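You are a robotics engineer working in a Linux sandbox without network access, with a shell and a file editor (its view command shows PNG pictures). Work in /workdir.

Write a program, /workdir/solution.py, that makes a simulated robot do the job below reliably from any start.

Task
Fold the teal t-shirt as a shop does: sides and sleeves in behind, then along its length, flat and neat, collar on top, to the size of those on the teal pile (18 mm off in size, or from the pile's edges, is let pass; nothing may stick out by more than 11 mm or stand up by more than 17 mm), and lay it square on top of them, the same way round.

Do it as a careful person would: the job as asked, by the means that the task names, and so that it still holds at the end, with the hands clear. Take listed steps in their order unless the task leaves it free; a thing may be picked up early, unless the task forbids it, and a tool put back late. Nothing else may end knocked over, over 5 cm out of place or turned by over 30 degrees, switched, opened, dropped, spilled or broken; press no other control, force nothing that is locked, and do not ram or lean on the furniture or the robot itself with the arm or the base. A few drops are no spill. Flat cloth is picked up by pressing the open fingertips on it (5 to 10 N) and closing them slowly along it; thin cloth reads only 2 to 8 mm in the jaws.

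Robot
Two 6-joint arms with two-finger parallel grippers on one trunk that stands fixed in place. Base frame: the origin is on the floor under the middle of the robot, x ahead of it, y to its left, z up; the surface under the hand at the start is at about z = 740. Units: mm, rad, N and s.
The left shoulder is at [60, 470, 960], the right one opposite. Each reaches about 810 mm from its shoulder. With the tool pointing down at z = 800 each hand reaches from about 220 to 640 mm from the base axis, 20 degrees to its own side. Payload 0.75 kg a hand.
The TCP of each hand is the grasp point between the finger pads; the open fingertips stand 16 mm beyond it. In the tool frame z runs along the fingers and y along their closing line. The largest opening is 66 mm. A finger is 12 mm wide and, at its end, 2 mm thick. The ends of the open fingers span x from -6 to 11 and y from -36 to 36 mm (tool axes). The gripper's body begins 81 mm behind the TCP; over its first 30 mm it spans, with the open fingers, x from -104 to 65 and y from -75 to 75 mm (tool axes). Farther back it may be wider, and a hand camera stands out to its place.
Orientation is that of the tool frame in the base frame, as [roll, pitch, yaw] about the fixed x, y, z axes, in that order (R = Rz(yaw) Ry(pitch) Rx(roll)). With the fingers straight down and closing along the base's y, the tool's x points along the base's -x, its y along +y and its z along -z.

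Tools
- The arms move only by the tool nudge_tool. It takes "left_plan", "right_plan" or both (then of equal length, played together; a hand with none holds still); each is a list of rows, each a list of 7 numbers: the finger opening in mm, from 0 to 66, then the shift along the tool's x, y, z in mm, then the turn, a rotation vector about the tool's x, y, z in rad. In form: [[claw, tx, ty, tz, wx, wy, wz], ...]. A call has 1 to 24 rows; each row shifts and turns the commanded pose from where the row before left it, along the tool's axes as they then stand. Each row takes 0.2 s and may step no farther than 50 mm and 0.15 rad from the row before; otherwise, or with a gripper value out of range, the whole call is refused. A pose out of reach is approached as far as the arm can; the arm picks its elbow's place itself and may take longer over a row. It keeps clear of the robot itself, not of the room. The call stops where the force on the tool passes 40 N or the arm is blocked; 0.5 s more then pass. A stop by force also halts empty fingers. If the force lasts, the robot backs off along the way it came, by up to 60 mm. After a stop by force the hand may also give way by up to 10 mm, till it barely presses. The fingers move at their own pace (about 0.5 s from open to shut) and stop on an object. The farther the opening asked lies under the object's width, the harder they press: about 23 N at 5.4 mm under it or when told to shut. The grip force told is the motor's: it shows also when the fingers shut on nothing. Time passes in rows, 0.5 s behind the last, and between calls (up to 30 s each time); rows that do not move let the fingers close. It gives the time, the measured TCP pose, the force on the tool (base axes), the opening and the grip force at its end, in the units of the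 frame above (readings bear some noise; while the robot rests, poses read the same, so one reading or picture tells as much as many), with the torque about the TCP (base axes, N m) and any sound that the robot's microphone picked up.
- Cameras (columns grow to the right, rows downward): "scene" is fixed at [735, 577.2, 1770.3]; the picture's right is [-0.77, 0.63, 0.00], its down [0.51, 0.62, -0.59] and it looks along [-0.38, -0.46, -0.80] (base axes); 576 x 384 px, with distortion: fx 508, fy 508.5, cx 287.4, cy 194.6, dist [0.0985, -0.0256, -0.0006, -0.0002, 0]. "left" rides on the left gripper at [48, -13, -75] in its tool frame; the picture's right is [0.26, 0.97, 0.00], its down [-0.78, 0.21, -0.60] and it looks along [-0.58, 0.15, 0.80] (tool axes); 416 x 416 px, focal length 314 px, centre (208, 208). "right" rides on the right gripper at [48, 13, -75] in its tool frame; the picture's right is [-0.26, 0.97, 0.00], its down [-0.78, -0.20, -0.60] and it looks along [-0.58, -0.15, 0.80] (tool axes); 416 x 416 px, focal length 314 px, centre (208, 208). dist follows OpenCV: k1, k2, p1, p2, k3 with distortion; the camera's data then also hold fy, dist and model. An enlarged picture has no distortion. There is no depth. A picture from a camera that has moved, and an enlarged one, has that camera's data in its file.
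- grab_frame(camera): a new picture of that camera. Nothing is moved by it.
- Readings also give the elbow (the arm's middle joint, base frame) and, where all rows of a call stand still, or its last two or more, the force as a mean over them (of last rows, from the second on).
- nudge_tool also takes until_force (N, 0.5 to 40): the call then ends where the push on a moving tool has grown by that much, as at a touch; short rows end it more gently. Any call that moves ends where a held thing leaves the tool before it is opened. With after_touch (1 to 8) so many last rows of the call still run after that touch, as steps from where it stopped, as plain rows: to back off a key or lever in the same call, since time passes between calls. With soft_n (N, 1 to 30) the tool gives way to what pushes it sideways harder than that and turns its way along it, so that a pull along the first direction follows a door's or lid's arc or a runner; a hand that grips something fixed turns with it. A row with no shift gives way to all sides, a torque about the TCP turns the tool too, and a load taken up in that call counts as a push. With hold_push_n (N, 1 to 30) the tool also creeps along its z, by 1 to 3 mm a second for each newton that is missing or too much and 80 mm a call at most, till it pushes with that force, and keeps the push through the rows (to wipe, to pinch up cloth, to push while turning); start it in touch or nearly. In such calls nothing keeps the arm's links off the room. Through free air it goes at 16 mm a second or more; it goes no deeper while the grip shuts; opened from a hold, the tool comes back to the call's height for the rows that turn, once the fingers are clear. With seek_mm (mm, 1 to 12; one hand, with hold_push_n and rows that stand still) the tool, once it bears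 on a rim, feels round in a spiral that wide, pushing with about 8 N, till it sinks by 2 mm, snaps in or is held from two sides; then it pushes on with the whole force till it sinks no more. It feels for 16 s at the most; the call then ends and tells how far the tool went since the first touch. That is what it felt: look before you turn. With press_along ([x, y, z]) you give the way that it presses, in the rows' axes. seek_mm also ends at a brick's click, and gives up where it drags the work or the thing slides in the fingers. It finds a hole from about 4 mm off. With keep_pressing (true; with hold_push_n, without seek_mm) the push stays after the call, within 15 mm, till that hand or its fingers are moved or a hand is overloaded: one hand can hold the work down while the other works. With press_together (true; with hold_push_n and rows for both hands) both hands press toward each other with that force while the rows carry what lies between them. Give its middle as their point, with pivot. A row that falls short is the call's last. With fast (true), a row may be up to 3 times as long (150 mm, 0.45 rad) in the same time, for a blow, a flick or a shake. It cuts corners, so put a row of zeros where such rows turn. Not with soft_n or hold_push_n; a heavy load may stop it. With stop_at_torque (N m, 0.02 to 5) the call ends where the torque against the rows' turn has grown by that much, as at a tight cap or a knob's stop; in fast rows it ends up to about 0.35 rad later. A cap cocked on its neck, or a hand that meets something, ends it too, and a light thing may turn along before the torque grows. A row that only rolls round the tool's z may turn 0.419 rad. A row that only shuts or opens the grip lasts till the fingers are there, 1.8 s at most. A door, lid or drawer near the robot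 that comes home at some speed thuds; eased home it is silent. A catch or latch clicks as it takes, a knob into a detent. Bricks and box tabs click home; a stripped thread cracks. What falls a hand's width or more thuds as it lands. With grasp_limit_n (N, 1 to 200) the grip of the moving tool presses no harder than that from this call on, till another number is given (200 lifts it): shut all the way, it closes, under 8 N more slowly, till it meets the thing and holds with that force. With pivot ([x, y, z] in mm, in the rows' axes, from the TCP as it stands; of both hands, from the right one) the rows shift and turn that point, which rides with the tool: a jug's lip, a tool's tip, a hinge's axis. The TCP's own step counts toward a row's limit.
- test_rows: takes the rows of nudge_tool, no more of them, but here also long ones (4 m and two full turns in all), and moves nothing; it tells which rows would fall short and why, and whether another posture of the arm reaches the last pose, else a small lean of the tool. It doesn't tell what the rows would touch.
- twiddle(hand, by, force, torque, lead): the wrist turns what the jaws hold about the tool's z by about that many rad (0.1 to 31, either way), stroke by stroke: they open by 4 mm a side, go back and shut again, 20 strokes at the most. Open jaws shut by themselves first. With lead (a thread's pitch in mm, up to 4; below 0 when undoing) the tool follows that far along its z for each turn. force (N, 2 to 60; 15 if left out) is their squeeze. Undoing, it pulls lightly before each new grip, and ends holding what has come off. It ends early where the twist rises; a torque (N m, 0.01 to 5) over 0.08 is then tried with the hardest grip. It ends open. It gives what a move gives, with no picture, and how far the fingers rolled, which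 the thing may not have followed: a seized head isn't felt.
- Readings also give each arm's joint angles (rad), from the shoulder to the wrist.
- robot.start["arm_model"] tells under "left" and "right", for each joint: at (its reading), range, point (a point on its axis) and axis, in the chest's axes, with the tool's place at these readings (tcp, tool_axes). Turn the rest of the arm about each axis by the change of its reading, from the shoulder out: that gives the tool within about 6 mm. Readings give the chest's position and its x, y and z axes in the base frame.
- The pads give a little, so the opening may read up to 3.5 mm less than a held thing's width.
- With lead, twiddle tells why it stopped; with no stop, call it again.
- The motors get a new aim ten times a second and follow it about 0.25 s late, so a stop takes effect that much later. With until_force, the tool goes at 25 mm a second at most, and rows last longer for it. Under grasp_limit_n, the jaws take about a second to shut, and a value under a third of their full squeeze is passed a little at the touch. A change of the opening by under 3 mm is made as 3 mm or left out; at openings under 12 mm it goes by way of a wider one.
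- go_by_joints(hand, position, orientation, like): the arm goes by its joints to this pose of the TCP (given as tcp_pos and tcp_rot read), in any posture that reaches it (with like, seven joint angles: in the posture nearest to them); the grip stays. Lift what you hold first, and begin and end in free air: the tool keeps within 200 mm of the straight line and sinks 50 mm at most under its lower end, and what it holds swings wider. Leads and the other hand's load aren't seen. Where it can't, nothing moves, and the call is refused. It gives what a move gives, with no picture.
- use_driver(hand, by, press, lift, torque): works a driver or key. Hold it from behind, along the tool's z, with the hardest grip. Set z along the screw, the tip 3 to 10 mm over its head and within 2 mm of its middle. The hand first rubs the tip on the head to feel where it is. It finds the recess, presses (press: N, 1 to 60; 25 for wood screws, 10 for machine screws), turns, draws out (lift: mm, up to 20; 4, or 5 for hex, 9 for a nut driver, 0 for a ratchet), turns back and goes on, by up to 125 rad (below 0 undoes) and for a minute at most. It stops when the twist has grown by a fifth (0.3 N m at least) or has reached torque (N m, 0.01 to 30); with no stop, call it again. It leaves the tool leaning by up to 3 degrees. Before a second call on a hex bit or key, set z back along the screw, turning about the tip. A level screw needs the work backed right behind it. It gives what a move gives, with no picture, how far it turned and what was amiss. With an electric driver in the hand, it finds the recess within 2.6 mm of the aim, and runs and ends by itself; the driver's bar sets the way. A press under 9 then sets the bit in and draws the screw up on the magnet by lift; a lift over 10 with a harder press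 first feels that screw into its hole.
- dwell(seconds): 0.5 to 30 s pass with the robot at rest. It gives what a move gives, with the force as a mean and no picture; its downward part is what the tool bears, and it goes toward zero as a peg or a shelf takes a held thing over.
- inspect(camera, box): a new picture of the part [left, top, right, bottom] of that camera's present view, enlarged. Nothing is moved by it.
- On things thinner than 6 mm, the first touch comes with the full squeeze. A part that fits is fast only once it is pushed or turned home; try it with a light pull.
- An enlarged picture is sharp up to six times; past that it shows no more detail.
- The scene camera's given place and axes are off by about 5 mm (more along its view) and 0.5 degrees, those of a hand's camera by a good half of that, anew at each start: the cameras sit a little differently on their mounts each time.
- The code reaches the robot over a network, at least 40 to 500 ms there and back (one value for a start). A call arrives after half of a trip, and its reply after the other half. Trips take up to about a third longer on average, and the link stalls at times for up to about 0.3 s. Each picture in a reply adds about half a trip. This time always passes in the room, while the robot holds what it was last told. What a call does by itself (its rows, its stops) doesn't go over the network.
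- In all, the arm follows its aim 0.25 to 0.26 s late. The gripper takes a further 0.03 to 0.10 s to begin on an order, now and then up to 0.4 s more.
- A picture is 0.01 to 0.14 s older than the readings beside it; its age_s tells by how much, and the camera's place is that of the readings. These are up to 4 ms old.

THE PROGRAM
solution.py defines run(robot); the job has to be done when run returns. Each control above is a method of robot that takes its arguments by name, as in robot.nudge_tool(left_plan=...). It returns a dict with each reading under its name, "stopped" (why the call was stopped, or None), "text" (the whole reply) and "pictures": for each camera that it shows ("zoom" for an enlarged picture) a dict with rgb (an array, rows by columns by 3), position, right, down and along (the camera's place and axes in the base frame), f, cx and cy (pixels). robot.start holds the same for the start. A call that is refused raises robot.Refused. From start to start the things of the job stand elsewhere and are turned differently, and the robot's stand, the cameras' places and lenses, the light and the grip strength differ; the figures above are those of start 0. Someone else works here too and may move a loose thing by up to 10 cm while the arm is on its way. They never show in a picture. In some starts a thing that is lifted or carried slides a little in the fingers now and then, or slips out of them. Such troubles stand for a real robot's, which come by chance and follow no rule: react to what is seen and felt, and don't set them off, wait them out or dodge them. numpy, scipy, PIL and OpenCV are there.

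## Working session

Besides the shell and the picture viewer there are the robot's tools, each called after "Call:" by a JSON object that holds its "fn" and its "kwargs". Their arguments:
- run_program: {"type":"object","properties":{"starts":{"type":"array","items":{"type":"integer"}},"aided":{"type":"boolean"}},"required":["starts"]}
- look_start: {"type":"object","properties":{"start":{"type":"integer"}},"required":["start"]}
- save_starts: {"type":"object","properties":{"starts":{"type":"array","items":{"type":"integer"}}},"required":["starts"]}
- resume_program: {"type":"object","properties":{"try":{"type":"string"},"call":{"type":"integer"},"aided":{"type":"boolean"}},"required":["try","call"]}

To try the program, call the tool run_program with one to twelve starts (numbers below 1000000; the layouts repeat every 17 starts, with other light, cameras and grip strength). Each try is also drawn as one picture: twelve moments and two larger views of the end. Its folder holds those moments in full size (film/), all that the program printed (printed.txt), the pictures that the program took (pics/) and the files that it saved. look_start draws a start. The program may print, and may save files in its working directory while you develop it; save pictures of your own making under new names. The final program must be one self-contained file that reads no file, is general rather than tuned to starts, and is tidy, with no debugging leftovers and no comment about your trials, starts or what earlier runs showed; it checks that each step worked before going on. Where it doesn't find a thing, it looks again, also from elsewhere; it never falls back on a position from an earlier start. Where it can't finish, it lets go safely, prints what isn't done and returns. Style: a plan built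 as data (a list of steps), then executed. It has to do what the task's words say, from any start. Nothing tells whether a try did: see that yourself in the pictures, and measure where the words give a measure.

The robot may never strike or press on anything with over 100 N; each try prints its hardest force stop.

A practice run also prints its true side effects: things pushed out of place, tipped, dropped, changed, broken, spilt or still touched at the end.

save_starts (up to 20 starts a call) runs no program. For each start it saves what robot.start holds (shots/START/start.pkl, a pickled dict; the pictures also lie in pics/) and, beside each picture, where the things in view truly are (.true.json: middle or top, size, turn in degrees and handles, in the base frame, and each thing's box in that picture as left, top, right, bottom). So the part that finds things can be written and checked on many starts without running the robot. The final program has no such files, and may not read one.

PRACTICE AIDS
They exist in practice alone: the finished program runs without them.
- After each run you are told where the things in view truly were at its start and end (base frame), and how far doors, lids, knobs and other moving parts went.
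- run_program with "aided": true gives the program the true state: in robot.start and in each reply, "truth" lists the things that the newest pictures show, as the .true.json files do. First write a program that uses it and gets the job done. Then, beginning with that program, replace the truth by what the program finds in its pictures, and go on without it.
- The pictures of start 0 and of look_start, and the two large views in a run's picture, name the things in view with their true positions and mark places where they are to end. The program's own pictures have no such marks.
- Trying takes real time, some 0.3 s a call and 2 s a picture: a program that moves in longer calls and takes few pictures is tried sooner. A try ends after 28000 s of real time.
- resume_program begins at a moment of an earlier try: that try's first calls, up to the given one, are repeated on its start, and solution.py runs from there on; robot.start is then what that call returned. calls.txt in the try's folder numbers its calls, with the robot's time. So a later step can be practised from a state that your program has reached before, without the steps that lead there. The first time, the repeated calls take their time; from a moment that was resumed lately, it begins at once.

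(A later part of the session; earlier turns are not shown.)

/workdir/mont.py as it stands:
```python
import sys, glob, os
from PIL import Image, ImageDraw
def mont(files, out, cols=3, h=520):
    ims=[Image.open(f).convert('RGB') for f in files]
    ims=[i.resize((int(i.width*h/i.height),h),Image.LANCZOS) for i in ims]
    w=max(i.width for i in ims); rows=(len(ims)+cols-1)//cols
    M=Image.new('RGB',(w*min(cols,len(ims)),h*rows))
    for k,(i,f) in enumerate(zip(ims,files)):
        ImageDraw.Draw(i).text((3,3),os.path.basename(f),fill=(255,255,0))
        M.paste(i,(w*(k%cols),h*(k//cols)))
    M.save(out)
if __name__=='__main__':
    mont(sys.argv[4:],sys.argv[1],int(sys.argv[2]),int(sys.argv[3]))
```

Call:
{"fn": "run_program", "kwargs": {"starts": [0,1,4,6,7,15], "aided": true}}

```text
start 0: the program ran to its end; ended at 40 s after 38 calls; force stops 0; side effects: none; picture: runs/005_start0/film.png
truly, at the start (base frame, mm): teal t-shirt middle [481.0, 137.0, 766.0], its own corners (two of the hem, then the upper outer ends) [[422.0, 136.0, 746.0], [464.0, 170.0, 742.0], [478.0, 102.0, 741.0], [534.0, 273.0, 747.0]], the middle of its top edge [533.0, 158.0, 742.0], 20% lying open; blue card box right side middle [433.0, 361.0, 741.0], turned to 0.0 degrees (shut 90.0, open 0.0); blue card box right front ear middle [331.0, 361.0, 741.0], turned to -0.0 degrees (shut 90.0, open 0.0); blue card box right back ear middle [532.0, 361.0, 741.0], turned to 0.0 degrees (shut 90.0, open 0.0); blue card box middle [433.0, 480.0, 741.0], turned -90.0 degrees; blue card box front wall middle [334.0, 480.0, 741.0], turned to -0.0 degrees (shut 90.0, open 0.0); blue card box wall top middle [308.0, 480.0, 741.0], turned to -0.0 degrees (shut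 90.0, open 0.0); blue card box inner wall middle [283.0, 480.0, 741.0], turned to 0.0 degrees (shut 90.0, open 0.0); blue card box back wall middle [532.0, 480.0, 741.0], turned to -0.0 degrees (shut 90.0, open 0.0); blue card box right lid wing middle [629.0, 371.0, 741.0], turned to 0.0 degrees (shut 90.0, open 0.0); blue card box left side middle [433.0, 599.0, 741.0], turned to 0.0 degrees (shut 90.0, open 0.0); blue card box lid middle [626.0, 480.0, 741.0], turned to 0.0 degrees (shut 90.0, open 0.0); blue card box left front ear middle [331.0, 599.0, 741.0], turned to -0.0 degrees (shut 90.0, open 0.0); blue card box left back ear middle [532.0, 599.0, 741.0], turned to 0.0 degrees (shut 90.0, open 0.0)
truly, at the end (base frame, mm): teal t-shirt middle [481.0, 137.0, 766.0], its own corners (two of the hem, then the upper outer ends) [[422.0, 136.0, 746.0], [464.0, 170.0, 742.0], [478.0, 102.0, 741.0], [534.0, 273.0, 747.0]], the middle of its top edge [533.0, 158.0, 742.0], 20% lying open; blue card box front wall middle [334.0, 480.0, 741.0], turned to -0.0 degrees (shut 90.0, open 0.0); blue card box wall top middle [308.0, 480.0, 741.0], turned to -0.0 degrees (shut 90.0, open 0.0); blue card box inner wall middle [283.0, 480.0, 741.0], turned to 0.0 degrees (shut 90.0, open 0.0); blue card box right front ear middle [331.0, 361.0, 741.0], turned to -0.0 degrees (shut 90.0, open 0.0); blue card box middle [433.0, 480.0, 741.0], turned -90.0 degrees; blue card box right side middle [433.0, 361.0, 741.0], turned to 0.0 degrees (shut 90.0, open 0.0); blue card box left front ear middle [331.0, 599.0, 741.0], turned to -0.0 degrees (shut 90.0, open 0.0); folded teal t-shirt middle [532.0, -530.0, 771.0], turned -99.0 degrees; blue card box left side middle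 [433.0, 599.0, 741.0], turned to 0.0 degrees (shut 90.0, open 0.0); blue card box back wall middle [532.0, 480.0, 741.0], turned to -0.0 degrees (shut 90.0, open 0.0); folded teal t-shirt middle [541.0, -535.0, 750.0], turned -101.0 degrees; badge tin middle [320.0, 685.0, 749.0], turned -78.0 degrees; blue card box right back ear middle [532.0, 361.0, 741.0], turned to 0.0 degrees (shut 90.0, open 0.0); memory stick pack middle [420.0, 685.0, 748.0], turned -6.0 degrees; blue card box left back ear middle [532.0, 599.0, 741.0], turned to 0.0 degrees (shut 90.0, open 0.0)
truly, parts that move: blue card box right side turns from 90 (shut) to 0 (open) degrees: 0 at the start, 0 to 0 on the way, 0 at the end; blue card box right front ear turns from 90 (shut) to 0 (open) degrees: -0 at the start, -0 to -0 on the way, -0 at the end; blue card box right back ear turns from 90 (shut) to 0 (open) degrees: 0 at the start, 0 to 0 on the way, 0 at the end; blue card box front wall turns from 90 (shut) to 0 (open) degrees: -0 at the start, -0 to -0 on the way, -0 at the end; blue card box wall top turns from 90 (shut) to 0 (open) degrees: -0 at the start, -0 to -0 on the way, -0 at the end; blue card box inner wall turns from 90 (shut) to 0 (open) degrees: 0 at the start, 0 to 0 on the way, 0 at the end; blue card box back wall turns from 90 (shut) to 0 (open) degrees: -0 at the start, -0 to -0 on the way, -0 at the end; blue card box right lid wing turns from 90 (shut) to 0 (open) degrees: 0 at the start, 0 to 0 on the way, 0 at the end
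] gap 66.0 gf 0.2 | r [ 371. -132. 1216.] err [-1.9 -4.7 -0.5] 0.9d F [-0.1, -2.8, -3.2] gap 66.0 gf 0.0
move t 16.8  | l [ 370.  129. 1213.] err [-2.9  1.6 -2.7] 0.4d F [-1.1, 1.9, -2.5] gap 66.0 gf 0.0 | r [ 371. -132. 1216.] err [-1.9 -4.7 -0.3] 0.9d F [-1.3, -1.8, -2.6] gap 66.0 gf 0.1
swing t 18.9  | l [ 328.  240. 1163.] err [-1.  -4.7 -2.1] 0.7d F [2.0, -2.4, 0.9] gap 66.0 gf 0.0 | r [ 328. -243. 1165.] err [-1.5  2.2 -0.3] 0.2d F [1.5, 3.0, 1.0] gap 66.0 gf 0.0
move t 19.9  | l [ 328.  240. 1163.] err [-1.4 -4.3 -2.1] 0.8d F [0.7, -3.1, 1.9] gap 66.0 gf 0.1 | r [ 327. -243. 1164.] err [-2.2  1.5 -0.7] 0.2d F [0.8, 1.4, 2.2] gap 66.0 gf 0.0
swing t 24.6  | l [ 353.  290. 1063.] err [-2.7  0.4 -1.6] 0.7d F [-3.0, 1.0, -0.6] gap 66.0 gf 0.1 | r [ 354. -292. 1065.] err [-2.4 -1.7  1. ] 0.8d F [-3.2, -0.5, -1.7] gap 66.0 gf 0.1
move t 25.6  | l [ 353.  290. 1063.] err [-2.8  0.4 -1. ] 0.6d F [-3.1, 1.0, -2.3] gap 66.0 gf 0.0 | r [ 353. -290. 1066.] err [-2.7 -0.6  1.3] 0.8d F [-2.4, -0.6, -0.7] gap 66.0 gf 0.1
swing t 27.4  | l [458. 267. 961.] err [-1.2  2.4 -0.6] 0.6d F [-4.9, 2.7, -1.4] gap 66.0 gf 0.1 | r [ 459. -266.  965.] err [ 0.3 -1.6  3.5] 1.4d F [-4.9, -1.6, -1.9] gap 66.0 gf 0.0
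move t 28.4  | l [459. 266. 960.] err [-0.4  1.5 -1.2] 0.5d F [-5.9, 2.6, -0.6] gap 66.0 gf 0.1 | r [ 460. -266.  965.] err [ 0.8 -1.5  3.2] 1.3d F [-4.4, -3.1, -1.0] gap 66.0 gf 0.2
swing t 31.5  | l [ 462.  342. 1007.] err [ 1.7 -0.9 -4.8] 0.8d F [3.1, -0.7, 0.9] gap 66.0 gf 0.1 | r [ 463. -342. 1006.] err [ 2.3  0.8 -5.6] 1.4d F [3.8, 0.8, 0.8] gap 66.0 gf 0.0
move t 32.5  | l [ 462.  341. 1007.] err [ 1.6 -1.1 -4.9] 0.7d F [3.9, 0.0, 0.5] gap 66.0 gf 0.1 | r [ 462. -342. 1006.] err [ 1.3  0.8 -5.7] 1.3d F [3.4, 1.1, 0.7] gap 66.0 gf 0.0
swing t 34.4  | l [ 411.  446. 1154.] err [ 1.6  1.2 -6.2] 1.2d F [-0.1, 0.6, -0.9] gap 66.0 gf 0.0 | r [ 409. -447. 1149.] err [  0.1  -2.3 -11.3] 2.0d F [-0.1, -0.4, -2.4] gap 66.0 gf 0.2
move t 35.4  | l [ 410.  446. 1155.] err [ 1.   0.7 -5.5] 1.1d F [-0.1, 0.2, -1.8] gap 66.0 gf 0.0 | r [ 408. -447. 1151.] err [-0.8 -2.1 -9.5] 1.8d F [-0.6, 0.5, -1.5] gap 66.0 gf 0.0
swing t 39.0  | l [ 331.  452. 1062.] err [ 4.7  1.1 -1.6] 1.0d F [2.1, 0.5, 0.9] gap 66.0 gf 0.1 | r [ 328. -453. 1062.] err [ 2.4 -2.7 -1.5] 1.6d F [2.2, -0.1, 0.7] gap 66.0 gf 0.1
move t 40.0  | l [ 331.  452. 1062.] err [ 4.4  1.3 -1.7] 0.9d F [3.3, 0.7, 0.6] gap 66.0 gf 0.0 | r [ 328. -453. 1062.] err [ 2.1 -3.  -1.7] 1.4d F [3.1, -0.4, 0.8] gap 66.0 gf 0.1

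start 1: the program ran to its end; ended at 55 s after 38 calls; force stops 0; side effects: none; picture: runs/005_start1/film.png
truly, at the start (base frame, mm): teal t-shirt middle [368.0, -62.0, 766.0], its own corners (two of the hem, then the upper outer ends) [[322.0, -101.0, 746.0], [333.0, -48.0, 742.0], [387.0, -91.0, 741.0], [323.0, 77.0, 747.0]], the middle of its top edge [395.0, -14.0, 742.0], 20% lying open; blue card box right front ear middle [232.0, 261.0, 741.0], turned to -0.0 degrees (shut 90.0, open 0.0); blue card box right side middle [333.0, 261.0, 741.0], turned to 0.0 degrees (shut 90.0, open 0.0); blue card box right back ear middle [432.0, 261.0, 741.0], turned to 0.0 degrees (shut 90.0, open 0.0); blue card box front wall middle [234.0, 380.0, 741.0], turned to -0.0 degrees (shut 90.0, open 0.0); folded teal t-shirt middle [460.0, -521.0, 771.0], turned -58.0 degrees; blue card box wall top middle [208.0, 380.0, 741.0], turned to -0.0 degrees (shut 90.0, open 0.0); blue card box middle [333.0, 380.0, 741.0], turned -90.0 degrees; blue card box inner wall middle [183.0, 380.0, 741.0], turned to 0.0 degrees (shut 90.0, open 0.0); folded teal t-shirt middle [466.0, -512.0, 750.0], turned -61.0 degrees; blue card box right lid wing middle [529.0, 271.0, 741.0], turned to 0.0 degrees (shut 90.0, open 0.0)
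truly, at the end (base frame, mm): teal t-shirt middle [368.0, -62.0, 766.0], its own corners (two of the hem, then the upper outer ends) [[322.0, -101.0, 746.0], [333.0, -48.0, 742.0], [387.0, -91.0, 741.0], [323.0, 77.0, 747.0]], the middle of its top edge [395.0, -14.0, 742.0], 20% lying open; blue card box left side middle [333.0, 499.0, 741.0], turned to 0.0 degrees (shut 90.0, open 0.0); folded teal t-shirt middle [460.0, -521.0, 771.0], turned -58.0 degrees; blue card box middle [333.0, 380.0, 741.0], turned -90.0 degrees; cased cassette middle [450.0, 571.0, 775.0], turned 0.0 degrees; blue card box left front ear middle [232.0, 499.0, 741.0], turned to -0.0 degrees (shut 90.0, open 0.0); blue card box left back ear middle [432.0, 499.0, 741.0], turned to 0.0 degrees (shut 90.0, open 0.0); blue card box front wall middle [234.0, 380.0, 741.0], turned to -0.0 degrees (shut 90.0, open 0.0); memory stick pack middle [320.0, 585.0, 748.0], turned -6.0 degrees; blue card box back wall middle [433.0, 380.0, 741.0], turned to -0.0 degrees (shut 90.0, open 0.0); folded teal t-shirt middle [466.0, -512.0, 750.0], turned -61.0 degrees; blue card box wall top middle [208.0, 380.0, 741.0], turned to -0.0 degrees (shut 90.0, open 0.0); badge tin middle [220.0, 585.0, 749.0], turned -78.0 degrees; blue card box inner wall middle [183.0, 380.0, 741.0], turned to 0.0 degrees (shut 90.0, open 0.0); blue card box right side middle [333.0, 261.0, 741.0], turned to 0.0 degrees (shut 90.0, open 0.0); blue card box left lid wing middle [529.0, 489.0, 741.0], turned to 0.0 degrees (shut 90.0, open 0.0)
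truly, parts that move: blue card box right front ear turns from 90 (shut) to 0 (open) degrees: -0 at the start, -0 to -0 on the way, -0 at the end; blue card box right side turns from 90 (shut) to 0 (open) degrees: 0 at the start, 0 to 0 on the way, 0 at the end; blue card box right back ear turns from 90 (shut) to 0 (open) degrees: 0 at the start, 0 to 0 on the way, 0 at the end; blue card box front wall turns from 90 (shut) to 0 (open) degrees: -0 at the start, -0 to -0 on the way, -0 at the end; blue card box wall top turns from 90 (shut) to 0 (open) degrees: -0 at the start, -0 to -0 on the way, -0 at the end; blue card box inner wall turns from 90 (shut) to 0 (open) degrees: 0 at the start, 0 to 0 on the way, 0 at the end; blue card box right lid wing turns from 90 (shut) to 0 (open) degrees: 0 at the start, 0 to 0 on the way, 0 at the end; blue card box back wall turns from 90 (shut) to 0 (open) degrees: -0 at the start, -0 to -0 on the way, -0 at the end
6] gap 66.0 gf 0.0 | r [ 372. -129. 1214.] err [-1.4 -1.4 -1.7] 0.5d F [-0.5, -2.0, -1.1] gap 66.0 gf 0.0
move t 21.3  | l [ 372.  130. 1215.] err [-0.9  2.8 -1.3] 0.6d F [-1.5, 3.3, -2.5] gap 66.0 gf 0.2 | r [ 372. -128. 1215.] err [-1.4 -1.3 -1.5] 0.4d F [-1.4, -1.0, 0.1] gap 66.0 gf 0.0
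swing t 24.7  | l [ 329.  242. 1163.] err [ 0.4 -2.9 -1.7] 0.4d F [1.5, -0.6, 0.6] gap 66.0 gf 0.1 | r [ 329. -242. 1163.] err [ 0.1  3.2 -1.7] 0.2d F [2.0, 1.9, 1.6] gap 66.0 gf 0.0
move t 26.0  | l [ 329.  242. 1163.] err [ 0.1 -2.4 -1.9] 0.3d F [1.7, -3.1, -0.2] gap 66.0 gf 0.0 | r [ 328. -243. 1163.] err [-0.6  1.9 -1.9] 0.1d F [0.9, 2.1, 1.1] gap 66.0 gf 0.0
swing t 31.8  | l [ 353.  290. 1064.] err [-3.4 -0.  -0.1] 0.7d F [-2.2, 1.2, -1.2] gap 66.0 gf 0.1 | r [ 354. -290. 1064.] err [-1.7  0.1 -0.1] 1.0d F [-2.3, -0.8, -2.1] gap 66.0 gf 0.1
move t 33.1  | l [ 352.  289. 1064.] err [-3.5 -0.5  0.1] 0.8d F [-2.7, 0.3, -0.3] gap 66.0 gf 0.0 | r [ 354. -290. 1065.] err [-1.7  0.4  0.2] 1.0d F [-2.4, -1.2, -0.9] gap 66.0 gf 0.1
swing t 36.1  | l [458. 265. 961.] err [-1.   0.4 -0.4] 1.2d F [-4.2, 3.5, -1.2] gap 66.0 gf 0.0 | r [ 458. -264.  962.] err [-1.5  0.5 -0.1] 0.7d F [-3.5, -2.2, -0.5] gap 66.0 gf 0.1
move t 37.5  | l [459. 265. 961.] err [-0.6  0.5 -0.7] 0.9d F [-4.0, 2.8, -0.8] gap 66.0 gf 0.1 | r [ 458. -264.  962.] err [-0.6  0.5 -0.1] 0.4d F [-4.3, -2.1, -1.1] gap 66.0 gf 0.1
swing t 42.0  | l [ 462.  338. 1005.] err [ 1.  -4.1 -6.9] 1.4d F [3.1, -0.9, -0.4] gap 66.0 gf 0.1 | r [ 462. -340. 1007.] err [ 1.6  2.3 -4.4] 1.2d F [2.8, 0.4, 0.1] gap 66.0 gf 0.1
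move t 43.3  | l [ 462.  338. 1005.] err [ 0.9 -4.3 -6.8] 1.3d F [3.2, -1.2, 0.0] gap 66.0 gf 0.0 | r [ 462. -340. 1007.] err [ 1.4  2.2 -4.4] 1.0d F [3.1, 1.0, 0.3] gap 66.0 gf 0.0
swing t 46.5  | l [ 413.  446. 1150.] err [  3.7   1.4 -10.5] 1.5d F [0.3, 0.0, -2.4] gap 66.0 gf 0.2 | r [ 411. -446. 1152.] err [ 2.  -1.5 -8.5] 1.3d F [0.0, -0.2, -0.6] gap 66.0 gf 0.1
move t 47.8  | l [ 412.  446. 1151.] err [ 3.2  0.8 -9.8] 1.6d F [0.9, -0.3, -1.1] gap 66.0 gf 0.0 | r [ 411. -446. 1153.] err [ 1.7 -1.2 -7.6] 1.4d F [0.6, 1.0, -1.5] gap 66.0 gf 0.0
swing t 52.6  | l [ 329.  451. 1061.] err [ 2.4  0.8 -3.2] 1.6d F [1.2, -0.3, 1.5] gap 66.0 gf 0.0 | r [ 328. -451. 1061.] err [ 2.4 -0.4 -2.6] 1.3d F [2.3, 1.3, 0.5] gap 66.0 gf 0.0
move t 53.9  | l [ 328.  452. 1061.] err [ 2.   1.1 -3.2] 1.4d F [1.7, -0.2, 0.7] gap 66.0 gf 0.1 | r [ 328. -451. 1061.] err [ 2.  -0.8 -2.7] 1.2d F [2.8, 0.4, 0.3] gap 66.0 gf 0.0

start 4: the program ran to its end; ended at 49 s after 38 calls; force stops 0; side effects: none; picture: runs/005_start4/film.png
truly, at the start (base frame, mm): teal t-shirt middle [352.0, -45.0, 766.0], its own corners (two of the hem, then the upper outer ends) [[296.0, -65.0, 746.0], [325.0, -20.0, 742.0], [360.0, -79.0, 741.0], [358.0, 101.0, 747.0]], the middle of its top edge [394.0, -9.0, 742.0], 21% lying open; blue card box right back ear middle [432.0, 261.0, 741.0], turned to 0.0 degrees (shut 90.0, open 0.0); blue card box right side middle [333.0, 261.0, 741.0], turned to 0.0 degrees (shut 90.0, open 0.0); blue card box right lid wing middle [529.0, 271.0, 741.0], turned to 0.0 degrees (shut 90.0, open 0.0); blue card box back wall middle [432.0, 380.0, 741.0], turned to -0.0 degrees (shut 90.0, open 0.0); blue card box middle [333.0, 380.0, 741.0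], turned -90.0 degrees; blue card box lid middle [526.0, 380.0, 741.0], turned to 0.0 degrees (shut 90.0, open 0.0); blue card box lid flap middle [616.0, 380.0, 741.0], turned to 0.0 degrees (shut 90.0, open 0.0); box leaflet middle [747.0, 380.0, 873.0], turned -90.0 degrees
truly, at the end (base frame, mm): teal t-shirt middle [352.0, -45.0, 766.0], its own corners (two of the hem, then the upper outer ends) [[296.0, -65.0, 746.0], [325.0, -20.0, 742.0], [360.0, -79.0, 741.0], [358.0, 101.0, 747.0]], the middle of its top edge [394.0, -9.0, 742.0], 21% lying open; blue card box left side middle [333.0, 499.0, 741.0], turned to 0.0 degrees (shut 90.0, open 0.0); blue card box middle [333.0, 380.0, 741.0], turned -90.0 degrees; cased cassette middle [450.0, 572.0, 775.0], turned 0.0 degrees; blue card box left front ear middle [231.0, 499.0, 741.0], turned to -0.0 degrees (shut 90.0, open 0.0); blue card box left back ear middle [432.0, 499.0, 741.0], turned to 0.0 degrees (shut 90.0, open 0.0); memory stick pack middle [320.0, 585.0, 748.0], turned -6.0 degrees; blue card box front wall middle [234.0, 380.0, 741.0], turned to -0.0 degrees (shut 90.0, open 0.0); blue card box back wall middle [432.0, 380.0, 741.0], turned to -0.0 degrees (shut 90.0, open 0.0); badge tin middle [220.0, 585.0, 749.0], turned -78.0 degrees; folded teal t-shirt middle [375.0, -668.0, 771.0], turned -68.0 degrees; blue card box right side middle [333.0, 261.0, 741.0], turned to 0.0 degrees (shut 90.0, open 0.0); folded teal t-shirt middle [383.0, -658.0, 750.0], turned -71.0 degrees; blue card box left lid wing middle [529.0, 489.0, 741.0], turned to 0.0 degrees (shut 90.0, open 0.0); blue card box lid middle [526.0, 380.0, 741.0], turned to 0.0 degrees (shut 90.0, open 0.0); blue card box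 right front ear middle [231.0, 261.0, 741.0], turned to -0.0 degrees (shut 90.0, open 0.0)
truly, parts that move: blue card box right back ear turns from 90 (shut) to 0 (open) degrees: 0 at the start, 0 to 0 on the way, 0 at the end; blue card box right side turns from 90 (shut) to 0 (open) degrees: 0 at the start, 0 to 0 on the way, 0 at the end; blue card box right lid wing turns from 90 (shut) to 0 (open) degrees: 0 at the start, 0 to 0 on the way, 0 at the end; blue card box back wall turns from 90 (shut) to 0 (open) degrees: -0 at the start, -0 to -0 on the way, -0 at the end; blue card box lid turns from 90 (shut) to 0 (open) degrees: 0 at the start, 0 to 0 on the way, 0 at the end; blue card box lid flap turns from 90 (shut) to 0 (open) degrees: 0 at the start, 0 to 0 on the way, 0 at the end; blue card box front wall turns from 90 (shut) to 0 (open) degrees: -0 at the start, -0 to -0 on the way, -0 at the end; blue card box wall top turns from 90 (shut) to 0 (open) degrees: -0 at the start, -0 to -0 on the way, -0 at the end
.1] gap 66.0 gf 0.0 | r [ 372. -129. 1216.] err [-1.5 -1.9 -0.5] 0.3d F [-1.3, -3.1, -2.0] gap 66.0 gf 0.1
move t 19.5  | l [ 371.  129. 1215.] err [-2.3  2.2 -0.8] 0.2d F [-2.1, 2.4, -2.2] gap 66.0 gf 0.1 | r [ 372. -129. 1216.] err [-1.5 -1.7 -0.1] 0.3d F [-0.6, -2.0, -0.4] gap 66.0 gf 0.0
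swing t 22.3  | l [ 329.  242. 1165.] err [ 0.  -3.3 -0.3] 0.4d F [2.0, -2.0, 1.3] gap 66.0 gf 0.0 | r [ 329. -242. 1164.] err [ 0.3  3.1 -0.9] 0.4d F [1.7, 1.9, 1.1] gap 66.0 gf 0.1
move t 23.5  | l [ 328.  243. 1165.] err [-1.  -2.1 -0.1] 0.2d F [0.8, -3.1, 1.6] gap 66.0 gf 0.1 | r [ 329. -243. 1164.] err [-0.1  2.  -0.9] 0.5d F [1.6, 2.4, 1.0] gap 66.0 gf 0.1
swing t 28.9  | l [ 354.  291. 1065.] err [-2.3  1.1  0.4] 0.8d F [-3.1, 0.7, -1.5] gap 66.0 gf 0.2 | r [ 354. -291. 1065.] err [-1.8 -0.9  0.6] 0.7d F [-2.7, -1.7, -1.3] gap 66.0 gf 0.2
move t 30.1  | l [ 354.  291. 1065.] err [-2.4  0.7  0.6] 0.7d F [-2.7, 1.1, -1.2] gap 66.0 gf 0.1 | r [ 354. -290. 1065.] err [-1.9 -0.4  0.8] 0.7d F [-2.7, -1.1, -1.0] gap 66.0 gf 0.0
swing t 32.5  | l [458. 264. 963.] err [-0.7 -0.1  1.7] 0.9d F [-4.9, 1.8, -1.8] gap 66.0 gf 0.0 | r [ 459. -265.  963.] err [ 0.1 -0.7  1.5] 0.7d F [-4.7, -2.2, -1.0] gap 66.0 gf 0.0
move t 33.6  | l [459. 264. 964.] err [ 0.1 -0.1  2. ] 0.8d F [-3.9, 2.1, -1.1] gap 66.0 gf 0.1 | r [ 460. -265.  962.] err [ 0.7 -0.3  0.7] 0.6d F [-4.4, -2.9, -0.6] gap 66.0 gf 0.0
swing t 37.5  | l [ 462.  341. 1007.] err [ 1.1 -1.6 -4.7] 1.1d F [4.3, -1.2, 0.9] gap 66.0 gf 0.0 | r [ 462. -340. 1007.] err [ 1.9  2.1 -4.1] 1.1d F [3.7, 0.4, -0.2] gap 66.0 gf 0.0
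move t 38.7  | l [ 461.  341. 1007.] err [ 0.8 -1.8 -4.8] 1.0d F [2.5, -0.3, -0.2] gap 66.0 gf 0.0 | r [ 462. -340. 1007.] err [ 1.6  2.2 -4.4] 1.1d F [3.1, 1.0, 1.0] gap 66.0 gf 0.1
swing t 41.3  | l [ 409.  447. 1153.] err [ 0.1  2.1 -7.7] 1.3d F [0.3, 0.0, -1.1] gap 66.0 gf 0.1 | r [ 410. -446. 1153.] err [ 1.3 -1.3 -7.4] 1.4d F [0.4, -0.1, -1.6] gap 66.0 gf 0.0
move t 42.7  | l [ 409.  447. 1154.] err [-0.2  1.7 -6.8] 1.5d F [1.1, -0.1, -1.2] gap 66.0 gf 0.0 | r [ 410. -446. 1154.] err [ 1.1 -0.8 -6.1] 1.5d F [1.8, -0.9, -1.9] gap 66.0 gf 0.1
swing t 46.9  | l [ 329.  450. 1062.] err [ 2.9 -0.4 -1.4] 1.3d F [2.5, 0.4, 1.6] gap 66.0 gf 0.1 | r [ 329. -450. 1062.] err [ 3.1  0.  -1.4] 1.4d F [2.5, -0.2, 1.0] gap 66.0 gf 0.0
move t 48.1  | l [ 328.  451. 1062.] err [ 2.   0.2 -2. ] 1.2d F [2.8, 1.5, 0.7] gap 66.0 gf 0.0 | r [ 329. -451. 1062.] err [ 2.9 -0.3 -1.5] 1.2d F [2.4, -0.2, 2.0] gap 66.0 gf 0.1

start 6: the program ran to its end; ended at 46 s after 38 calls; force stops 0; side effects: none; picture: runs/005_start6/film.png
truly, at the start (base frame, mm): teal t-shirt middle [393.0, -25.0, 766.0], its own corners (two of the hem, then the upper outer ends) [[346.0, -60.0, 746.0], [360.0, -8.0, 742.0], [411.0, -55.0, 741.0], [357.0, 117.0, 747.0]], the middle of its top edge [423.0, 22.0, 742.0], 20% lying open; blue card box right front ear middle [282.0, 211.0, 741.0], turned to -0.0 degrees (shut 90.0, open 0.0); blue card box right side middle [383.0, 211.0, 741.0], turned to 0.0 degrees (shut 90.0, open 0.0); blue card box right back ear middle [482.0, 211.0, 741.0], turned to 0.0 degrees (shut 90.0, open 0.0); blue card box front wall middle [284.0, 330.0, 741.0], turned to -0.0 degrees (shut 90.0, open 0.0); blue card box wall top middle [258.0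, 330.0, 741.0], turned to -0.0 degrees (shut 90.0, open 0.0); blue card box inner wall middle [233.0, 330.0, 741.0], turned to 0.0 degrees (shut 90.0, open 0.0); blue card box middle [383.0, 330.0, 741.0], turned -90.0 degrees; blue card box back wall middle [483.0, 330.0, 741.0], turned to -0.0 degrees (shut 90.0, open 0.0)
truly, at the end (base frame, mm): teal t-shirt middle [393.0, -25.0, 766.0], its own corners (two of the hem, then the upper outer ends) [[346.0, -60.0, 746.0], [360.0, -8.0, 742.0], [411.0, -55.0, 741.0], [357.0, 117.0, 747.0]], the middle of its top edge [423.0, 22.0, 742.0], 20% lying open; blue card box left front ear middle [282.0, 449.0, 741.0], turned to -0.0 degrees (shut 90.0, open 0.0); blue card box left side middle [383.0, 449.0, 741.0], turned to 0.0 degrees (shut 90.0, open 0.0); memory stick pack middle [370.0, 535.0, 748.0], turned -6.0 degrees; badge tin middle [270.0, 535.0, 749.0], turned -78.0 degrees; cased cassette middle [500.0, 521.0, 775.0], turned 0.0 degrees; blue card box front wall middle [284.0, 330.0, 741.0], turned to -0.0 degrees (shut 90.0, open 0.0); blue card box middle [383.0, 330.0, 741.0], turned -90.0 degrees; blue card box wall top middle [258.0, 330.0, 741.0], turned to -0.0 degrees (shut 90.0, open 0.0); blue card box left back ear middle [482.0, 449.0, 741.0], turned to 0.0 degrees (shut 90.0, open 0.0); blue card box inner wall middle [233.0, 330.0, 741.0], turned to 0.0 degrees (shut 90.0, open 0.0); blue card box back wall middle [483.0, 330.0, 741.0], turned to -0.0 degrees (shut 90.0, open 0.0); folded teal t-shirt middle [523.0, -638.0, 771.0], turned -62.0 degrees; blue card box right front ear middle [282.0, 211.0, 741.0], turned to -0.0 degrees (shut 90.0, open 0.0); blue card box right side middle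 [383.0, 211.0, 741.0], turned to 0.0 degrees (shut 90.0, open 0.0); blue card box left lid wing middle [579.0, 439.0, 741.0], turned to 0.0 degrees (shut 90.0, open 0.0)
truly, parts that move: blue card box right front ear turns from 90 (shut) to 0 (open) degrees: -0 at the start, -0 to -0 on the way, -0 at the end; blue card box right side turns from 90 (shut) to 0 (open) degrees: 0 at the start, 0 to 0 on the way, 0 at the end; blue card box right back ear turns from 90 (shut) to 0 (open) degrees: 0 at the start, 0 to 0 on the way, 0 at the end; blue card box front wall turns from 90 (shut) to 0 (open) degrees: -0 at the start, -0 to -0 on the way, -0 at the end; blue card box wall top turns from 90 (shut) to 0 (open) degrees: -0 at the start, -0 to -0 on the way, -0 at the end; blue card box inner wall turns from 90 (shut) to 0 (open) degrees: 0 at the start, 0 to 0 on the way, 0 at the end; blue card box back wall turns from 90 (shut) to 0 (open) degrees: -0 at the start, -0 to -0 on the way, -0 at the end; blue card box left side turns from 90 (shut) to 0 (open) degrees: 0 at the start, 0 to 0 on the way, 0 at the end
1.9] gap 66.0 gf 0.1 | r [ 372. -130. 1214.] err [-1.1 -2.4 -2.5] 0.6d F [-1.1, -2.6, -3.0] gap 66.0 gf 0.1
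move t 18.6  | l [ 372.  130. 1216.] err [-0.9  2.9 -0.5] 0.6d F [-1.5, 1.6, -1.7] gap 66.0 gf 0.0 | r [ 372. -130. 1214.] err [-0.7 -2.6 -1.8] 0.5d F [-0.8, -3.4, -1.3] gap 66.0 gf 0.0
swing t 21.2  | l [ 330.  243. 1164.] err [ 0.8 -1.7 -1. ] 0.6d F [1.7, -1.8, 1.5] gap 66.0 gf 0.1 | r [ 331. -243. 1163.] err [ 1.6  2.3 -1.9] 0.3d F [1.0, 2.2, 1.5] gap 66.0 gf 0.0
move t 22.5  | l [ 329.  244. 1164.] err [ 0.2 -0.8 -1.5] 0.3d F [1.9, -2.4, 1.8] gap 66.0 gf 0.0 | r [ 330. -243. 1163.] err [ 1.3  2.  -2.3] 0.2d F [2.1, 2.1, 1.9] gap 66.0 gf 0.0
swing t 27.4  | l [ 354.  290. 1064.] err [-2.1  0.5 -0.2] 0.8d F [-3.5, 1.5, -0.8] gap 66.0 gf 0.2 | r [ 354. -290. 1064.] err [-2.3 -0.3 -0.4] 0.5d F [-2.6, -0.7, -2.3] gap 66.0 gf 0.0
move t 28.5  | l [ 354.  290. 1064.] err [-2.1  0.1 -0.1] 0.9d F [-1.9, -0.1, -0.3] gap 66.0 gf 0.2 | r [ 354. -290. 1064.] err [-2.3  0.1 -0.2] 0.5d F [-2.4, -0.4, -2.1] gap 66.0 gf 0.0
swing t 30.6  | l [459. 266. 962.] err [ 0.2  0.9 -0.2] 1.1d F [-3.8, 2.4, -1.0] gap 66.0 gf 0.0 | r [ 459. -265.  963.] err [-0.1 -0.4  0.9] 0.6d F [-4.0, -2.0, -1.8] gap 66.0 gf 0.1
move t 31.7  | l [460. 265. 961.] err [ 1.1  0.5 -0.4] 1.0d F [-5.1, 2.6, -0.7] gap 66.0 gf 0.0 | r [ 459. -265.  962.] err [ 0.3 -0.3  0.5] 0.6d F [-4.3, -2.8, -0.8] gap 66.0 gf 0.0
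swing t 35.5  | l [ 461.  340. 1005.] err [ 0.8 -2.4 -6.2] 1.3d F [3.5, -0.4, 0.5] gap 66.0 gf 0.1 | r [ 462. -340. 1006.] err [ 1.5  2.  -5.1] 1.1d F [3.9, -0.5, 0.5] gap 66.0 gf 0.1
move t 36.6  | l [ 461.  340. 1005.] err [ 0.5 -2.6 -6.5] 1.2d F [4.1, -1.5, 1.0] gap 66.0 gf 0.1 | r [ 461. -340. 1006.] err [ 0.5  2.7 -5.8] 1.2d F [2.5, 0.9, -0.7] gap 66.0 gf 0.0
swing t 39.0  | l [ 411.  446. 1152.] err [ 1.8  1.1 -8.9] 1.7d F [0.4, 0.0, -1.5] gap 66.0 gf 0.1 | r [ 410. -446. 1152.] err [ 1.  -1.  -8.6] 1.3d F [0.3, 0.1, -1.5] gap 66.0 gf 0.1
move t 40.1  | l [ 411.  446. 1152.] err [ 1.6  0.9 -8.4] 1.9d F [0.6, 0.0, -1.0] gap 66.0 gf 0.0 | r [ 410. -446. 1153.] err [ 0.4 -0.8 -8. ] 1.3d F [0.0, -0.5, -2.6] gap 66.0 gf 0.0
swing t 44.0  | l [ 329.  451. 1061.] err [ 3.1  0.7 -3. ] 1.8d F [2.2, 0.2, 0.4] gap 66.0 gf 0.1 | r [ 329. -450. 1063.] err [ 2.8  0.1 -1.3] 1.2d F [2.4, -1.3, 0.7] gap 66.0 gf 0.0
move t 45.1  | l [ 328.  451. 1061.] err [ 2.2  1.  -3.2] 1.5d F [3.2, 0.0, 0.5] gap 66.0 gf 0.1 | r [ 329. -451. 1062.] err [ 2.5 -0.3 -1.5] 1.2d F [2.9, -0.5, 1.7] gap 66.0 gf 0.1

start 7: the program ran to its end; ended at 45 s after 38 calls; force stops 0; side effects: none; picture: runs/005_start7/film.png
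truly, at the start (base frame, mm): teal t-shirt middle [523.0, 88.0, 766.0], its own corners (two of the hem, then the upper outer ends) [[463.0, 86.0, 746.0], [504.0, 120.0, 742.0], [520.0, 53.0, 741.0], [573.0, 225.0, 747.0]], the middle of its top edge [574.0, 110.0, 742.0], 20% lying open; blue card box right front ear middle [332.0, 411.0, 741.0], turned to -0.0 degrees (shut 90.0, open 0.0); blue card box right side middle [433.0, 411.0, 741.0], turned to 0.0 degrees (shut 90.0, open 0.0); blue card box right back ear middle [532.0, 411.0, 741.0], turned to 0.0 degrees (shut 90.0, open 0.0); folded teal t-shirt middle [401.0, -412.0, 771.0], turned -104.0 degrees; blue card box front wall middle [334.0, 530.0, 741.0], turned to -0.0 degrees (shut 90.0, open 0.0); blue card box wall top middle [308.0, 530.0, 741.0], turned to -0.0 degrees (shut 90.0, open 0.0); blue card box inner wall middle [283.0, 530.0, 741.0], turned to 0.0 degrees (shut 90.0, open 0.0); folded teal t-shirt middle [411.0, -414.0, 750.0], turned -107.0 degrees; blue card box middle [433.0, 530.0, 741.0], turned -90.0 degrees
truly, at the end (base frame, mm): teal t-shirt middle [523.0, 88.0, 766.0], its own corners (two of the hem, then the upper outer ends) [[463.0, 86.0, 746.0], [504.0, 120.0, 742.0], [520.0, 53.0, 741.0], [573.0, 225.0, 747.0]], the middle of its top edge [574.0, 110.0, 742.0], 20% lying open; folded teal t-shirt middle [401.0, -412.0, 771.0], turned -104.0 degrees; blue card box right front ear middle [332.0, 411.0, 741.0], turned to -0.0 degrees (shut 90.0, open 0.0); folded teal t-shirt middle [411.0, -414.0, 750.0], turned -107.0 degrees; blue card box front wall middle [334.0, 530.0, 741.0], turned to -0.0 degrees (shut 90.0, open 0.0); blue card box wall top middle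 [308.0, 530.0, 741.0], turned to -0.0 degrees (shut 90.0, open 0.0); blue card box inner wall middle [283.0, 530.0, 741.0], turned to 0.0 degrees (shut 90.0, open 0.0); blue card box right side middle [433.0, 411.0, 741.0], turned to 0.0 degrees (shut 90.0, open 0.0); blue card box middle [433.0, 530.0, 741.0], turned -90.0 degrees; blue card box left front ear middle [332.0, 649.0, 741.0], turned to -0.0 degrees (shut 90.0, open 0.0); blue card box right back ear middle [532.0, 411.0, 741.0], turned to 0.0 degrees (shut 90.0, open 0.0); blue card box back wall middle [533.0, 530.0, 741.0], turned to -0.0 degrees (shut 90.0, open 0.0); blue card box left side middle [433.0, 649.0, 741.0], turned to 0.0 degrees (shut 90.0, open 0.0); badge tin middle [320.0, 735.0, 749.0], turned -78.0 degrees; memory stick pack middle [420.0, 735.0, 748.0], turned -6.0 degrees; blue card box right lid wing middle [629.0, 421.0, 741.0], turned to 0.0 degrees (shut 90.0, open 0.0)
truly, parts that move: blue card box right front ear turns from 90 (shut) to 0 (open) degrees: -0 at the start, -0 to -0 on the way, -0 at the end; blue card box right side turns from 90 (shut) to 0 (open) degrees: 0 at the start, 0 to 0 on the way, 0 at the end; blue card box right back ear turns from 90 (shut) to 0 (open) degrees: 0 at the start, 0 to 0 on the way, 0 at the end; blue card box front wall turns from 90 (shut) to 0 (open) degrees: -0 at the start, -0 to -0 on the way, -0 at the end; blue card box wall top turns from 90 (shut) to 0 (open) degrees: -0 at the start, -0 to -0 on the way, -0 at the end; blue card box inner wall turns from 90 (shut) to 0 (open) degrees: 0 at the start, 0 to 0 on the way, 0 at the end; blue card box back wall turns from 90 (shut) to 0 (open) degrees: -0 at the start, -0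 to -0 on the way, -0 at the end; blue card box right lid wing turns from 90 (shut) to 0 (open) degrees: 0 at the start, 0 to 0 on the way, 0 at the end
] gap 66.1 gf 0.1 | r [ 371. -132. 1215.] err [-2.5 -4.5 -1.1] 0.7d F [-1.5, -2.8, -2.0] gap 66.1 gf 0.0
move t 18.2  | l [ 372.  128. 1214.] err [-1.4  0.8 -2.1] 0.7d F [-0.7, 1.7, -0.3] gap 66.1 gf 0.2 | r [ 371. -132. 1215.] err [-2.4 -4.6 -0.7] 0.7d F [-1.0, -2.1, -2.3] gap 66.1 gf 0.0
swing t 20.8  | l [ 330.  242. 1164.] err [ 0.5 -2.6 -0.9] 0.4d F [1.8, -1.9, 1.6] gap 66.1 gf 0.1 | r [ 329. -246. 1165.] err [-0.4 -0.7 -0.4] 0.4d F [1.2, 2.3, 1.3] gap 66.1 gf 0.1
move t 21.9  | l [ 329.  244. 1164.] err [ 0.1 -1.3 -0.5] 0.3d F [0.9, -1.8, 0.5] gap 66.1 gf 0.1 | r [ 328. -246. 1164.] err [-0.7 -1.5 -0.6] 0.3d F [1.3, 2.9, 2.7] gap 66.1 gf 0.0
swing t 26.9  | l [ 354.  290. 1065.] err [-1.8  0.6  0.2] 0.7d F [-3.5, 0.6, -1.6] gap 66.1 gf 0.1 | r [ 353. -291. 1064.] err [-2.6 -1.2 -0.9] 0.6d F [-3.1, -1.3, -1.6] gap 66.1 gf 0.0
move t 28.0  | l [ 354.  290. 1065.] err [-1.7  0.1  0.7] 0.4d F [-3.3, 1.1, -1.4] gap 66.1 gf 0.0 | r [ 353. -291. 1064.] err [-2.6 -0.7 -0.7] 0.7d F [-1.7, -2.0, -2.2] gap 66.1 gf 0.1
swing t 30.2  | l [459. 265. 962.] err [-0.3  0.5  0.5] 0.5d F [-4.8, 1.7, -1.2] gap 66.1 gf 0.0 | r [ 457. -264.  962.] err [-2.4  0.5  0.3] 1.0d F [-4.5, -2.8, -0.8] gap 66.1 gf 0.0
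move t 31.4  | l [460. 265. 962.] err [0.4 0.5 0.3] 0.4d F [-4.7, 1.7, -1.2] gap 66.1 gf 0.1 | r [ 458. -264.  962.] err [-1.5  0.8  0. ] 0.9d F [-3.7, -2.4, -1.8] gap 66.1 gf 0.0
swing t 35.0  | l [ 463.  342. 1006.] err [ 2.2 -0.8 -5.2] 0.7d F [3.8, -0.6, -0.1] gap 66.1 gf 0.1 | r [ 462. -341. 1006.] err [ 1.   1.4 -5.2] 1.2d F [3.7, 0.3, 0.3] gap 66.1 gf 0.1
move t 36.1  | l [ 462.  341. 1006.] err [ 1.9 -1.  -5.5] 0.7d F [3.5, -0.4, 0.0] gap 66.1 gf 0.1 | r [ 461. -341. 1006.] err [ 0.7  1.7 -5.4] 1.4d F [3.8, 0.8, 0.9] gap 66.1 gf 0.0
swing t 38.5  | l [ 409.  445. 1152.] err [-0.3  0.3 -8.7] 1.3d F [-0.1, 0.5, -2.4] gap 66.1 gf 0.0 | r [ 408. -448. 1150.] err [ -0.9  -3.3 -10.6] 2.0d F [0.6, -0.8, -1.6] gap 66.1 gf 0.1
move t 39.7  | l [ 408.  445. 1153.] err [-0.6  0.2 -7.6] 1.4d F [-1.1, 0.1, -1.3] gap 66.1 gf 0.0 | r [ 408. -448. 1151.] err [-1.2 -2.9 -9.9] 2.2d F [-0.4, 0.3, -0.6] gap 66.1 gf 0.1
swing t 43.6  | l [ 329.  449. 1062.] err [ 3.2 -1.  -1.4] 1.0d F [2.9, -0.1, 1.2] gap 66.1 gf 0.1 | r [ 328. -452. 1062.] err [ 2.2 -1.3 -1.9] 1.5d F [3.5, -0.2, 1.3] gap 66.1 gf 0.1
move t 44.8  | l [ 329.  450. 1062.] err [ 2.9 -0.6 -1.5] 0.9d F [2.8, -0.2, 0.3] gap 66.1 gf 0.1 | r [ 328. -452. 1062.] err [ 2.  -1.7 -2. ] 1.4d F [2.2, -0.2, 1.8] gap 66.1 gf 0.0

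start 15: the program ran to its end; ended at 45 s after 38 calls; force stops 0; side effects: none; picture: runs/005_start15/film.png
truly, at the start (base frame, mm): teal t-shirt middle [490.0, -160.0, 766.0], its own corners (two of the hem, then the upper outer ends) [[438.0, -190.0, 746.0], [458.0, -140.0, 742.0], [504.0, -192.0, 741.0], [470.0, -16.0, 747.0]], the middle of its top edge [525.0, -117.0, 742.0], 21% lying open; blue card box right front ear middle [332.0, 161.0, 741.0], turned to -0.0 degrees (shut 90.0, open 0.0); blue card box right side middle [433.0, 161.0, 741.0], turned to 0.0 degrees (shut 90.0, open 0.0); blue card box right back ear middle [532.0, 161.0, 741.0], turned to 0.0 degrees (shut 90.0, open 0.0); blue card box front wall middle [334.0, 280.0, 741.0], turned to -0.0 degrees (shut 90.0, open 0.0); blue card box wall top middle [308.0, 280.0, 741.0], turned to -0.0 degrees (shut 90.0, open 0.0); blue card box inner wall middle [283.0, 280.0, 741.0], turned to 0.0 degrees (shut 90.0, open 0.0); blue card box middle [433.0, 280.0, 741.0], turned -90.0 degrees; blue card box back wall middle [533.0, 280.0, 741.0], turned to -0.0 degrees (shut 90.0, open 0.0); blue card box right lid wing middle [629.0, 171.0, 741.0], turned to 0.0 degrees (shut 90.0, open 0.0)
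truly, at the end (base frame, mm): teal t-shirt middle [490.0, -160.0, 766.0], its own corners (two of the hem, then the upper outer ends) [[438.0, -190.0, 746.0], [458.0, -140.0, 742.0], [504.0, -192.0, 741.0], [470.0, -16.0, 747.0]], the middle of its top edge [525.0, -117.0, 742.0], 21% lying open; badge tin middle [320.0, 485.0, 749.0], turned -78.0 degrees; blue card box left front ear middle [332.0, 399.0, 741.0], turned to -0.0 degrees (shut 90.0, open 0.0); memory stick pack middle [420.0, 485.0, 748.0], turned -6.0 degrees; blue card box left side middle [433.0, 399.0, 741.0], turned to 0.0 degrees (shut 90.0, open 0.0); cased cassette middle [550.0, 471.0, 775.0], turned 0.0 degrees; blue card box front wall middle [334.0, 280.0, 741.0], turned to -0.0 degrees (shut 90.0, open 0.0); blue card box wall top middle [308.0, 280.0, 741.0], turned to -0.0 degrees (shut 90.0, open 0.0); blue card box inner wall middle [283.0, 280.0, 741.0], turned to 0.0 degrees (shut 90.0, open 0.0); blue card box middle [433.0, 280.0, 741.0], turned -90.0 degrees; blue card box left back ear middle [532.0, 399.0, 741.0], turned to 0.0 degrees (shut 90.0, open 0.0); blue card box back wall middle [533.0, 280.0, 741.0], turned to -0.0 degrees (shut 90.0, open 0.0); folded teal t-shirt middle [526.0, -698.0, 771.0], turned -112.0 degrees; blue card box right front ear middle [332.0, 161.0, 741.0], turned to -0.0 degrees (shut 90.0, open 0.0); blue card box left lid wing middle [629.0, 389.0, 741.0], turned to 0.0 degrees (shut 90.0, open 0.0); blue card box right side middle [433.0, 161.0, 741.0], turned to 0.0 degrees (shut 90.0, open 0.0)
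truly, parts that move: blue card box right front ear turns from 90 (shut) to 0 (open) degrees: -0 at the start, -0 to -0 on the way, -0 at the end; blue card box right side turns from 90 (shut) to 0 (open) degrees: 0 at the start, 0 to 0 on the way, 0 at the end; blue card box right back ear turns from 90 (shut) to 0 (open) degrees: 0 at the start, 0 to 0 on the way, 0 at the end; blue card box front wall turns from 90 (shut) to 0 (open) degrees: -0 at the start, -0 to -0 on the way, -0 at the end; blue card box wall top turns from 90 (shut) to 0 (open) degrees: -0 at the start, -0 to -0 on the way, -0 at the end; blue card box inner wall turns from 90 (shut) to 0 (open) degrees: 0 at the start, 0 to 0 on the way, 0 at the end; blue card box back wall turns from 90 (shut) to 0 (open) degrees: -0 at the start, -0 to -0 on the way, -0 at the end; blue card box right lid wing turns from 90 (shut) to 0 (open) degrees: 0 at the start, 0 to 0 on the way, 0 at the end
] gap 65.9 gf 0.1 | r [ 371. -130. 1216.] err [-2.  -2.8 -0.2] 0.5d F [-1.6, -2.2, -3.0] gap 65.9 gf 0.1
move t 18.6  | l [ 372.  132. 1216.] err [-1.2  5.1 -0.2] 0.6d F [-0.2, 1.3, -1.2] gap 65.9 gf 0.1 | r [ 372. -130. 1217.] err [-1.3 -3.1  0.5] 0.5d F [-0.6, -1.6, -1.5] gap 65.9 gf 0.0
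swing t 21.1  | l [ 330.  245. 1163.] err [ 0.7  0.  -2.3] 0.4d F [1.2, -2.7, 0.6] gap 65.9 gf 0.1 | r [ 329. -241. 1163.] err [-0.3  4.3 -2.1] 0.5d F [1.2, 2.7, 0.8] gap 65.9 gf 0.1
move t 22.2  | l [ 330.  245. 1162.] err [ 0.5  0.5 -2.6] 0.2d F [2.5, -2.5, 1.4] gap 65.9 gf 0.1 | r [ 328. -242. 1163.] err [-1.2  2.5 -2.4] 0.4d F [0.7, 2.1, -0.2] gap 65.9 gf 0.1
swing t 27.1  | l [ 352.  291. 1064.] err [-3.6  0.9 -0.3] 0.9d F [-1.9, 1.7, -2.0] gap 65.9 gf 0.1 | r [ 354. -290. 1065.] err [-2.3 -0.5  0.9] 0.6d F [-2.9, -0.5, -1.2] gap 65.9 gf 0.1
move t 28.2  | l [ 352.  290. 1064.] err [-3.6  0.4 -0. ] 0.9d F [-2.3, 1.6, -1.0] gap 65.9 gf 0.2 | r [ 354. -290. 1066.] err [-2.3 -0.1  1.1] 0.3d F [-1.8, -0.1, -1.1] gap 65.9 gf 0.1
swing t 30.4  | l [457. 266. 961.] err [-2.2  1.4 -0.3] 1.1d F [-4.8, 2.6, -1.8] gap 65.9 gf 0.1 | r [ 459. -265.  965.] err [-0.1 -0.1  2.9] 0.5d F [-4.7, -2.2, -1.7] gap 65.9 gf 0.0
move t 31.5  | l [458. 266. 961.] err [-1.5  1.2 -0.6] 1.0d F [-4.5, 2.3, -1.6] gap 65.9 gf 0.1 | r [ 460. -264.  964.] err [0.7 0.4 2.5] 0.4d F [-4.7, -1.5, -1.0] gap 65.9 gf 0.1
swing t 35.0  | l [ 460.  341. 1007.] err [-0.3 -1.1 -4.8] 1.3d F [3.2, -0.4, 0.0] gap 65.9 gf 0.1 | r [ 463. -341. 1008.] err [ 2.2  1.  -3.4] 0.8d F [3.3, 0.0, 0.2] gap 65.9 gf 0.0
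move t 36.1  | l [ 460.  341. 1006.] err [-0.2 -1.1 -5.1] 1.1d F [4.1, -0.7, 0.0] gap 65.9 gf 0.0 | r [ 462. -341. 1008.] err [ 1.9  1.2 -3.5] 0.9d F [3.8, -0.3, 0.0] gap 65.9 gf 0.0
swing t 38.6  | l [ 409.  448. 1151.] err [-0.3  3.  -9.5] 1.7d F [-0.2, -0.2, -1.7] gap 65.9 gf 0.0 | r [ 410. -446. 1154.] err [ 0.7 -1.  -6.4] 1.2d F [-0.3, -0.4, -1.4] gap 65.9 gf 0.0
move t 39.7  | l [ 408.  448. 1152.] err [-0.6  3.  -8.8] 1.8d F [-0.5, -0.4, -1.3] gap 65.9 gf 0.1 | r [ 410. -446. 1155.] err [ 0.6 -1.2 -5.7] 1.3d F [-0.3, -0.8, -0.3] gap 65.9 gf 0.0
swing t 43.6  | l [ 328.  452. 1061.] err [ 1.8  1.4 -3.1] 1.6d F [3.2, 0.7, 0.7] gap 65.9 gf 0.1 | r [ 328. -450. 1062.] err [ 1.8 -0.2 -1.6] 1.0d F [2.0, 0.3, 0.6] gap 65.9 gf 0.1
move t 44.7  | l [ 328.  452. 1061.] err [ 1.3  1.8 -3.3] 1.5d F [2.5, -0.1, 0.9] gap 65.9 gf 0.2 | r [ 328. -451. 1062.] err [ 1.4 -0.6 -1.6] 1.0d F [2.7, -0.3, 0.0] gap 65.9 gf 0.0
```

```bash
cd /workdir; ls -l --time-style=full-iso runs/ runs/*start15; R=$(ls -d runs/* | tail -1); python3 mont.py pics/v.png 6 300 $(ls $R/pics/*.png | tail -n +5)
```

```text
runs/:
total 36
drwxr-xr-x 3 agent agent 4096 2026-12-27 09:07:53.275369273 +0000 002_start4
drwxr-xr-x 4 agent agent 4096 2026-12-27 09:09:28.683364988 +0000 003_start0
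drwxr-xr-x 4 agent agent 4096 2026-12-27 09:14:01.135352753 +0000 004_start0
drwxr-xr-x 4 agent agent 4096 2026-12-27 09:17:05.883344456 +0000 005_start0
drwxr-xr-x 4 agent agent 4096 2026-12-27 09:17:12.383344164 +0000 005_start1
drwxr-xr-x 4 agent agent 4096 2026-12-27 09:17:09.919344274 +0000 005_start15
drwxr-xr-x 4 agent agent 4096 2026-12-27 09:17:12.359344165 +0000 005_start4
drwxr-xr-x 4 agent agent 4096 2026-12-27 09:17:09.955344273 +0000 005_start6
drwxr-xr-x 4 agent agent 4096 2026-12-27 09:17:06.287344438 +0000 005_start7

runs/005_start15:
total 10308
-rw-r--r-- 1 agent agent     780 1970-01-01 00:00:00.000000000 +0000 calls.txt
drwxr-xr-x 2 agent agent    4096 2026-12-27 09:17:09.907344275 +0000 film
-rw-r--r-- 1 agent agent 1126983 1970-01-01 00:00:00.000000000 +0000 film.png
drwxr-xr-x 2 agent agent    4096 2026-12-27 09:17:02.511827499 +0000 pics
-rw-r--r-- 1 agent agent    3316 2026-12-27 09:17:01.075344672 +0000 printed.txt
-rw-r--r-- 1 agent agent 9400216 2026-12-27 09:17:02.531344606 +0000 rec.pkl
-rw-r--r-- 1 agent agent    7424 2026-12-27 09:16:01.987542678 +0000 solution.py
```

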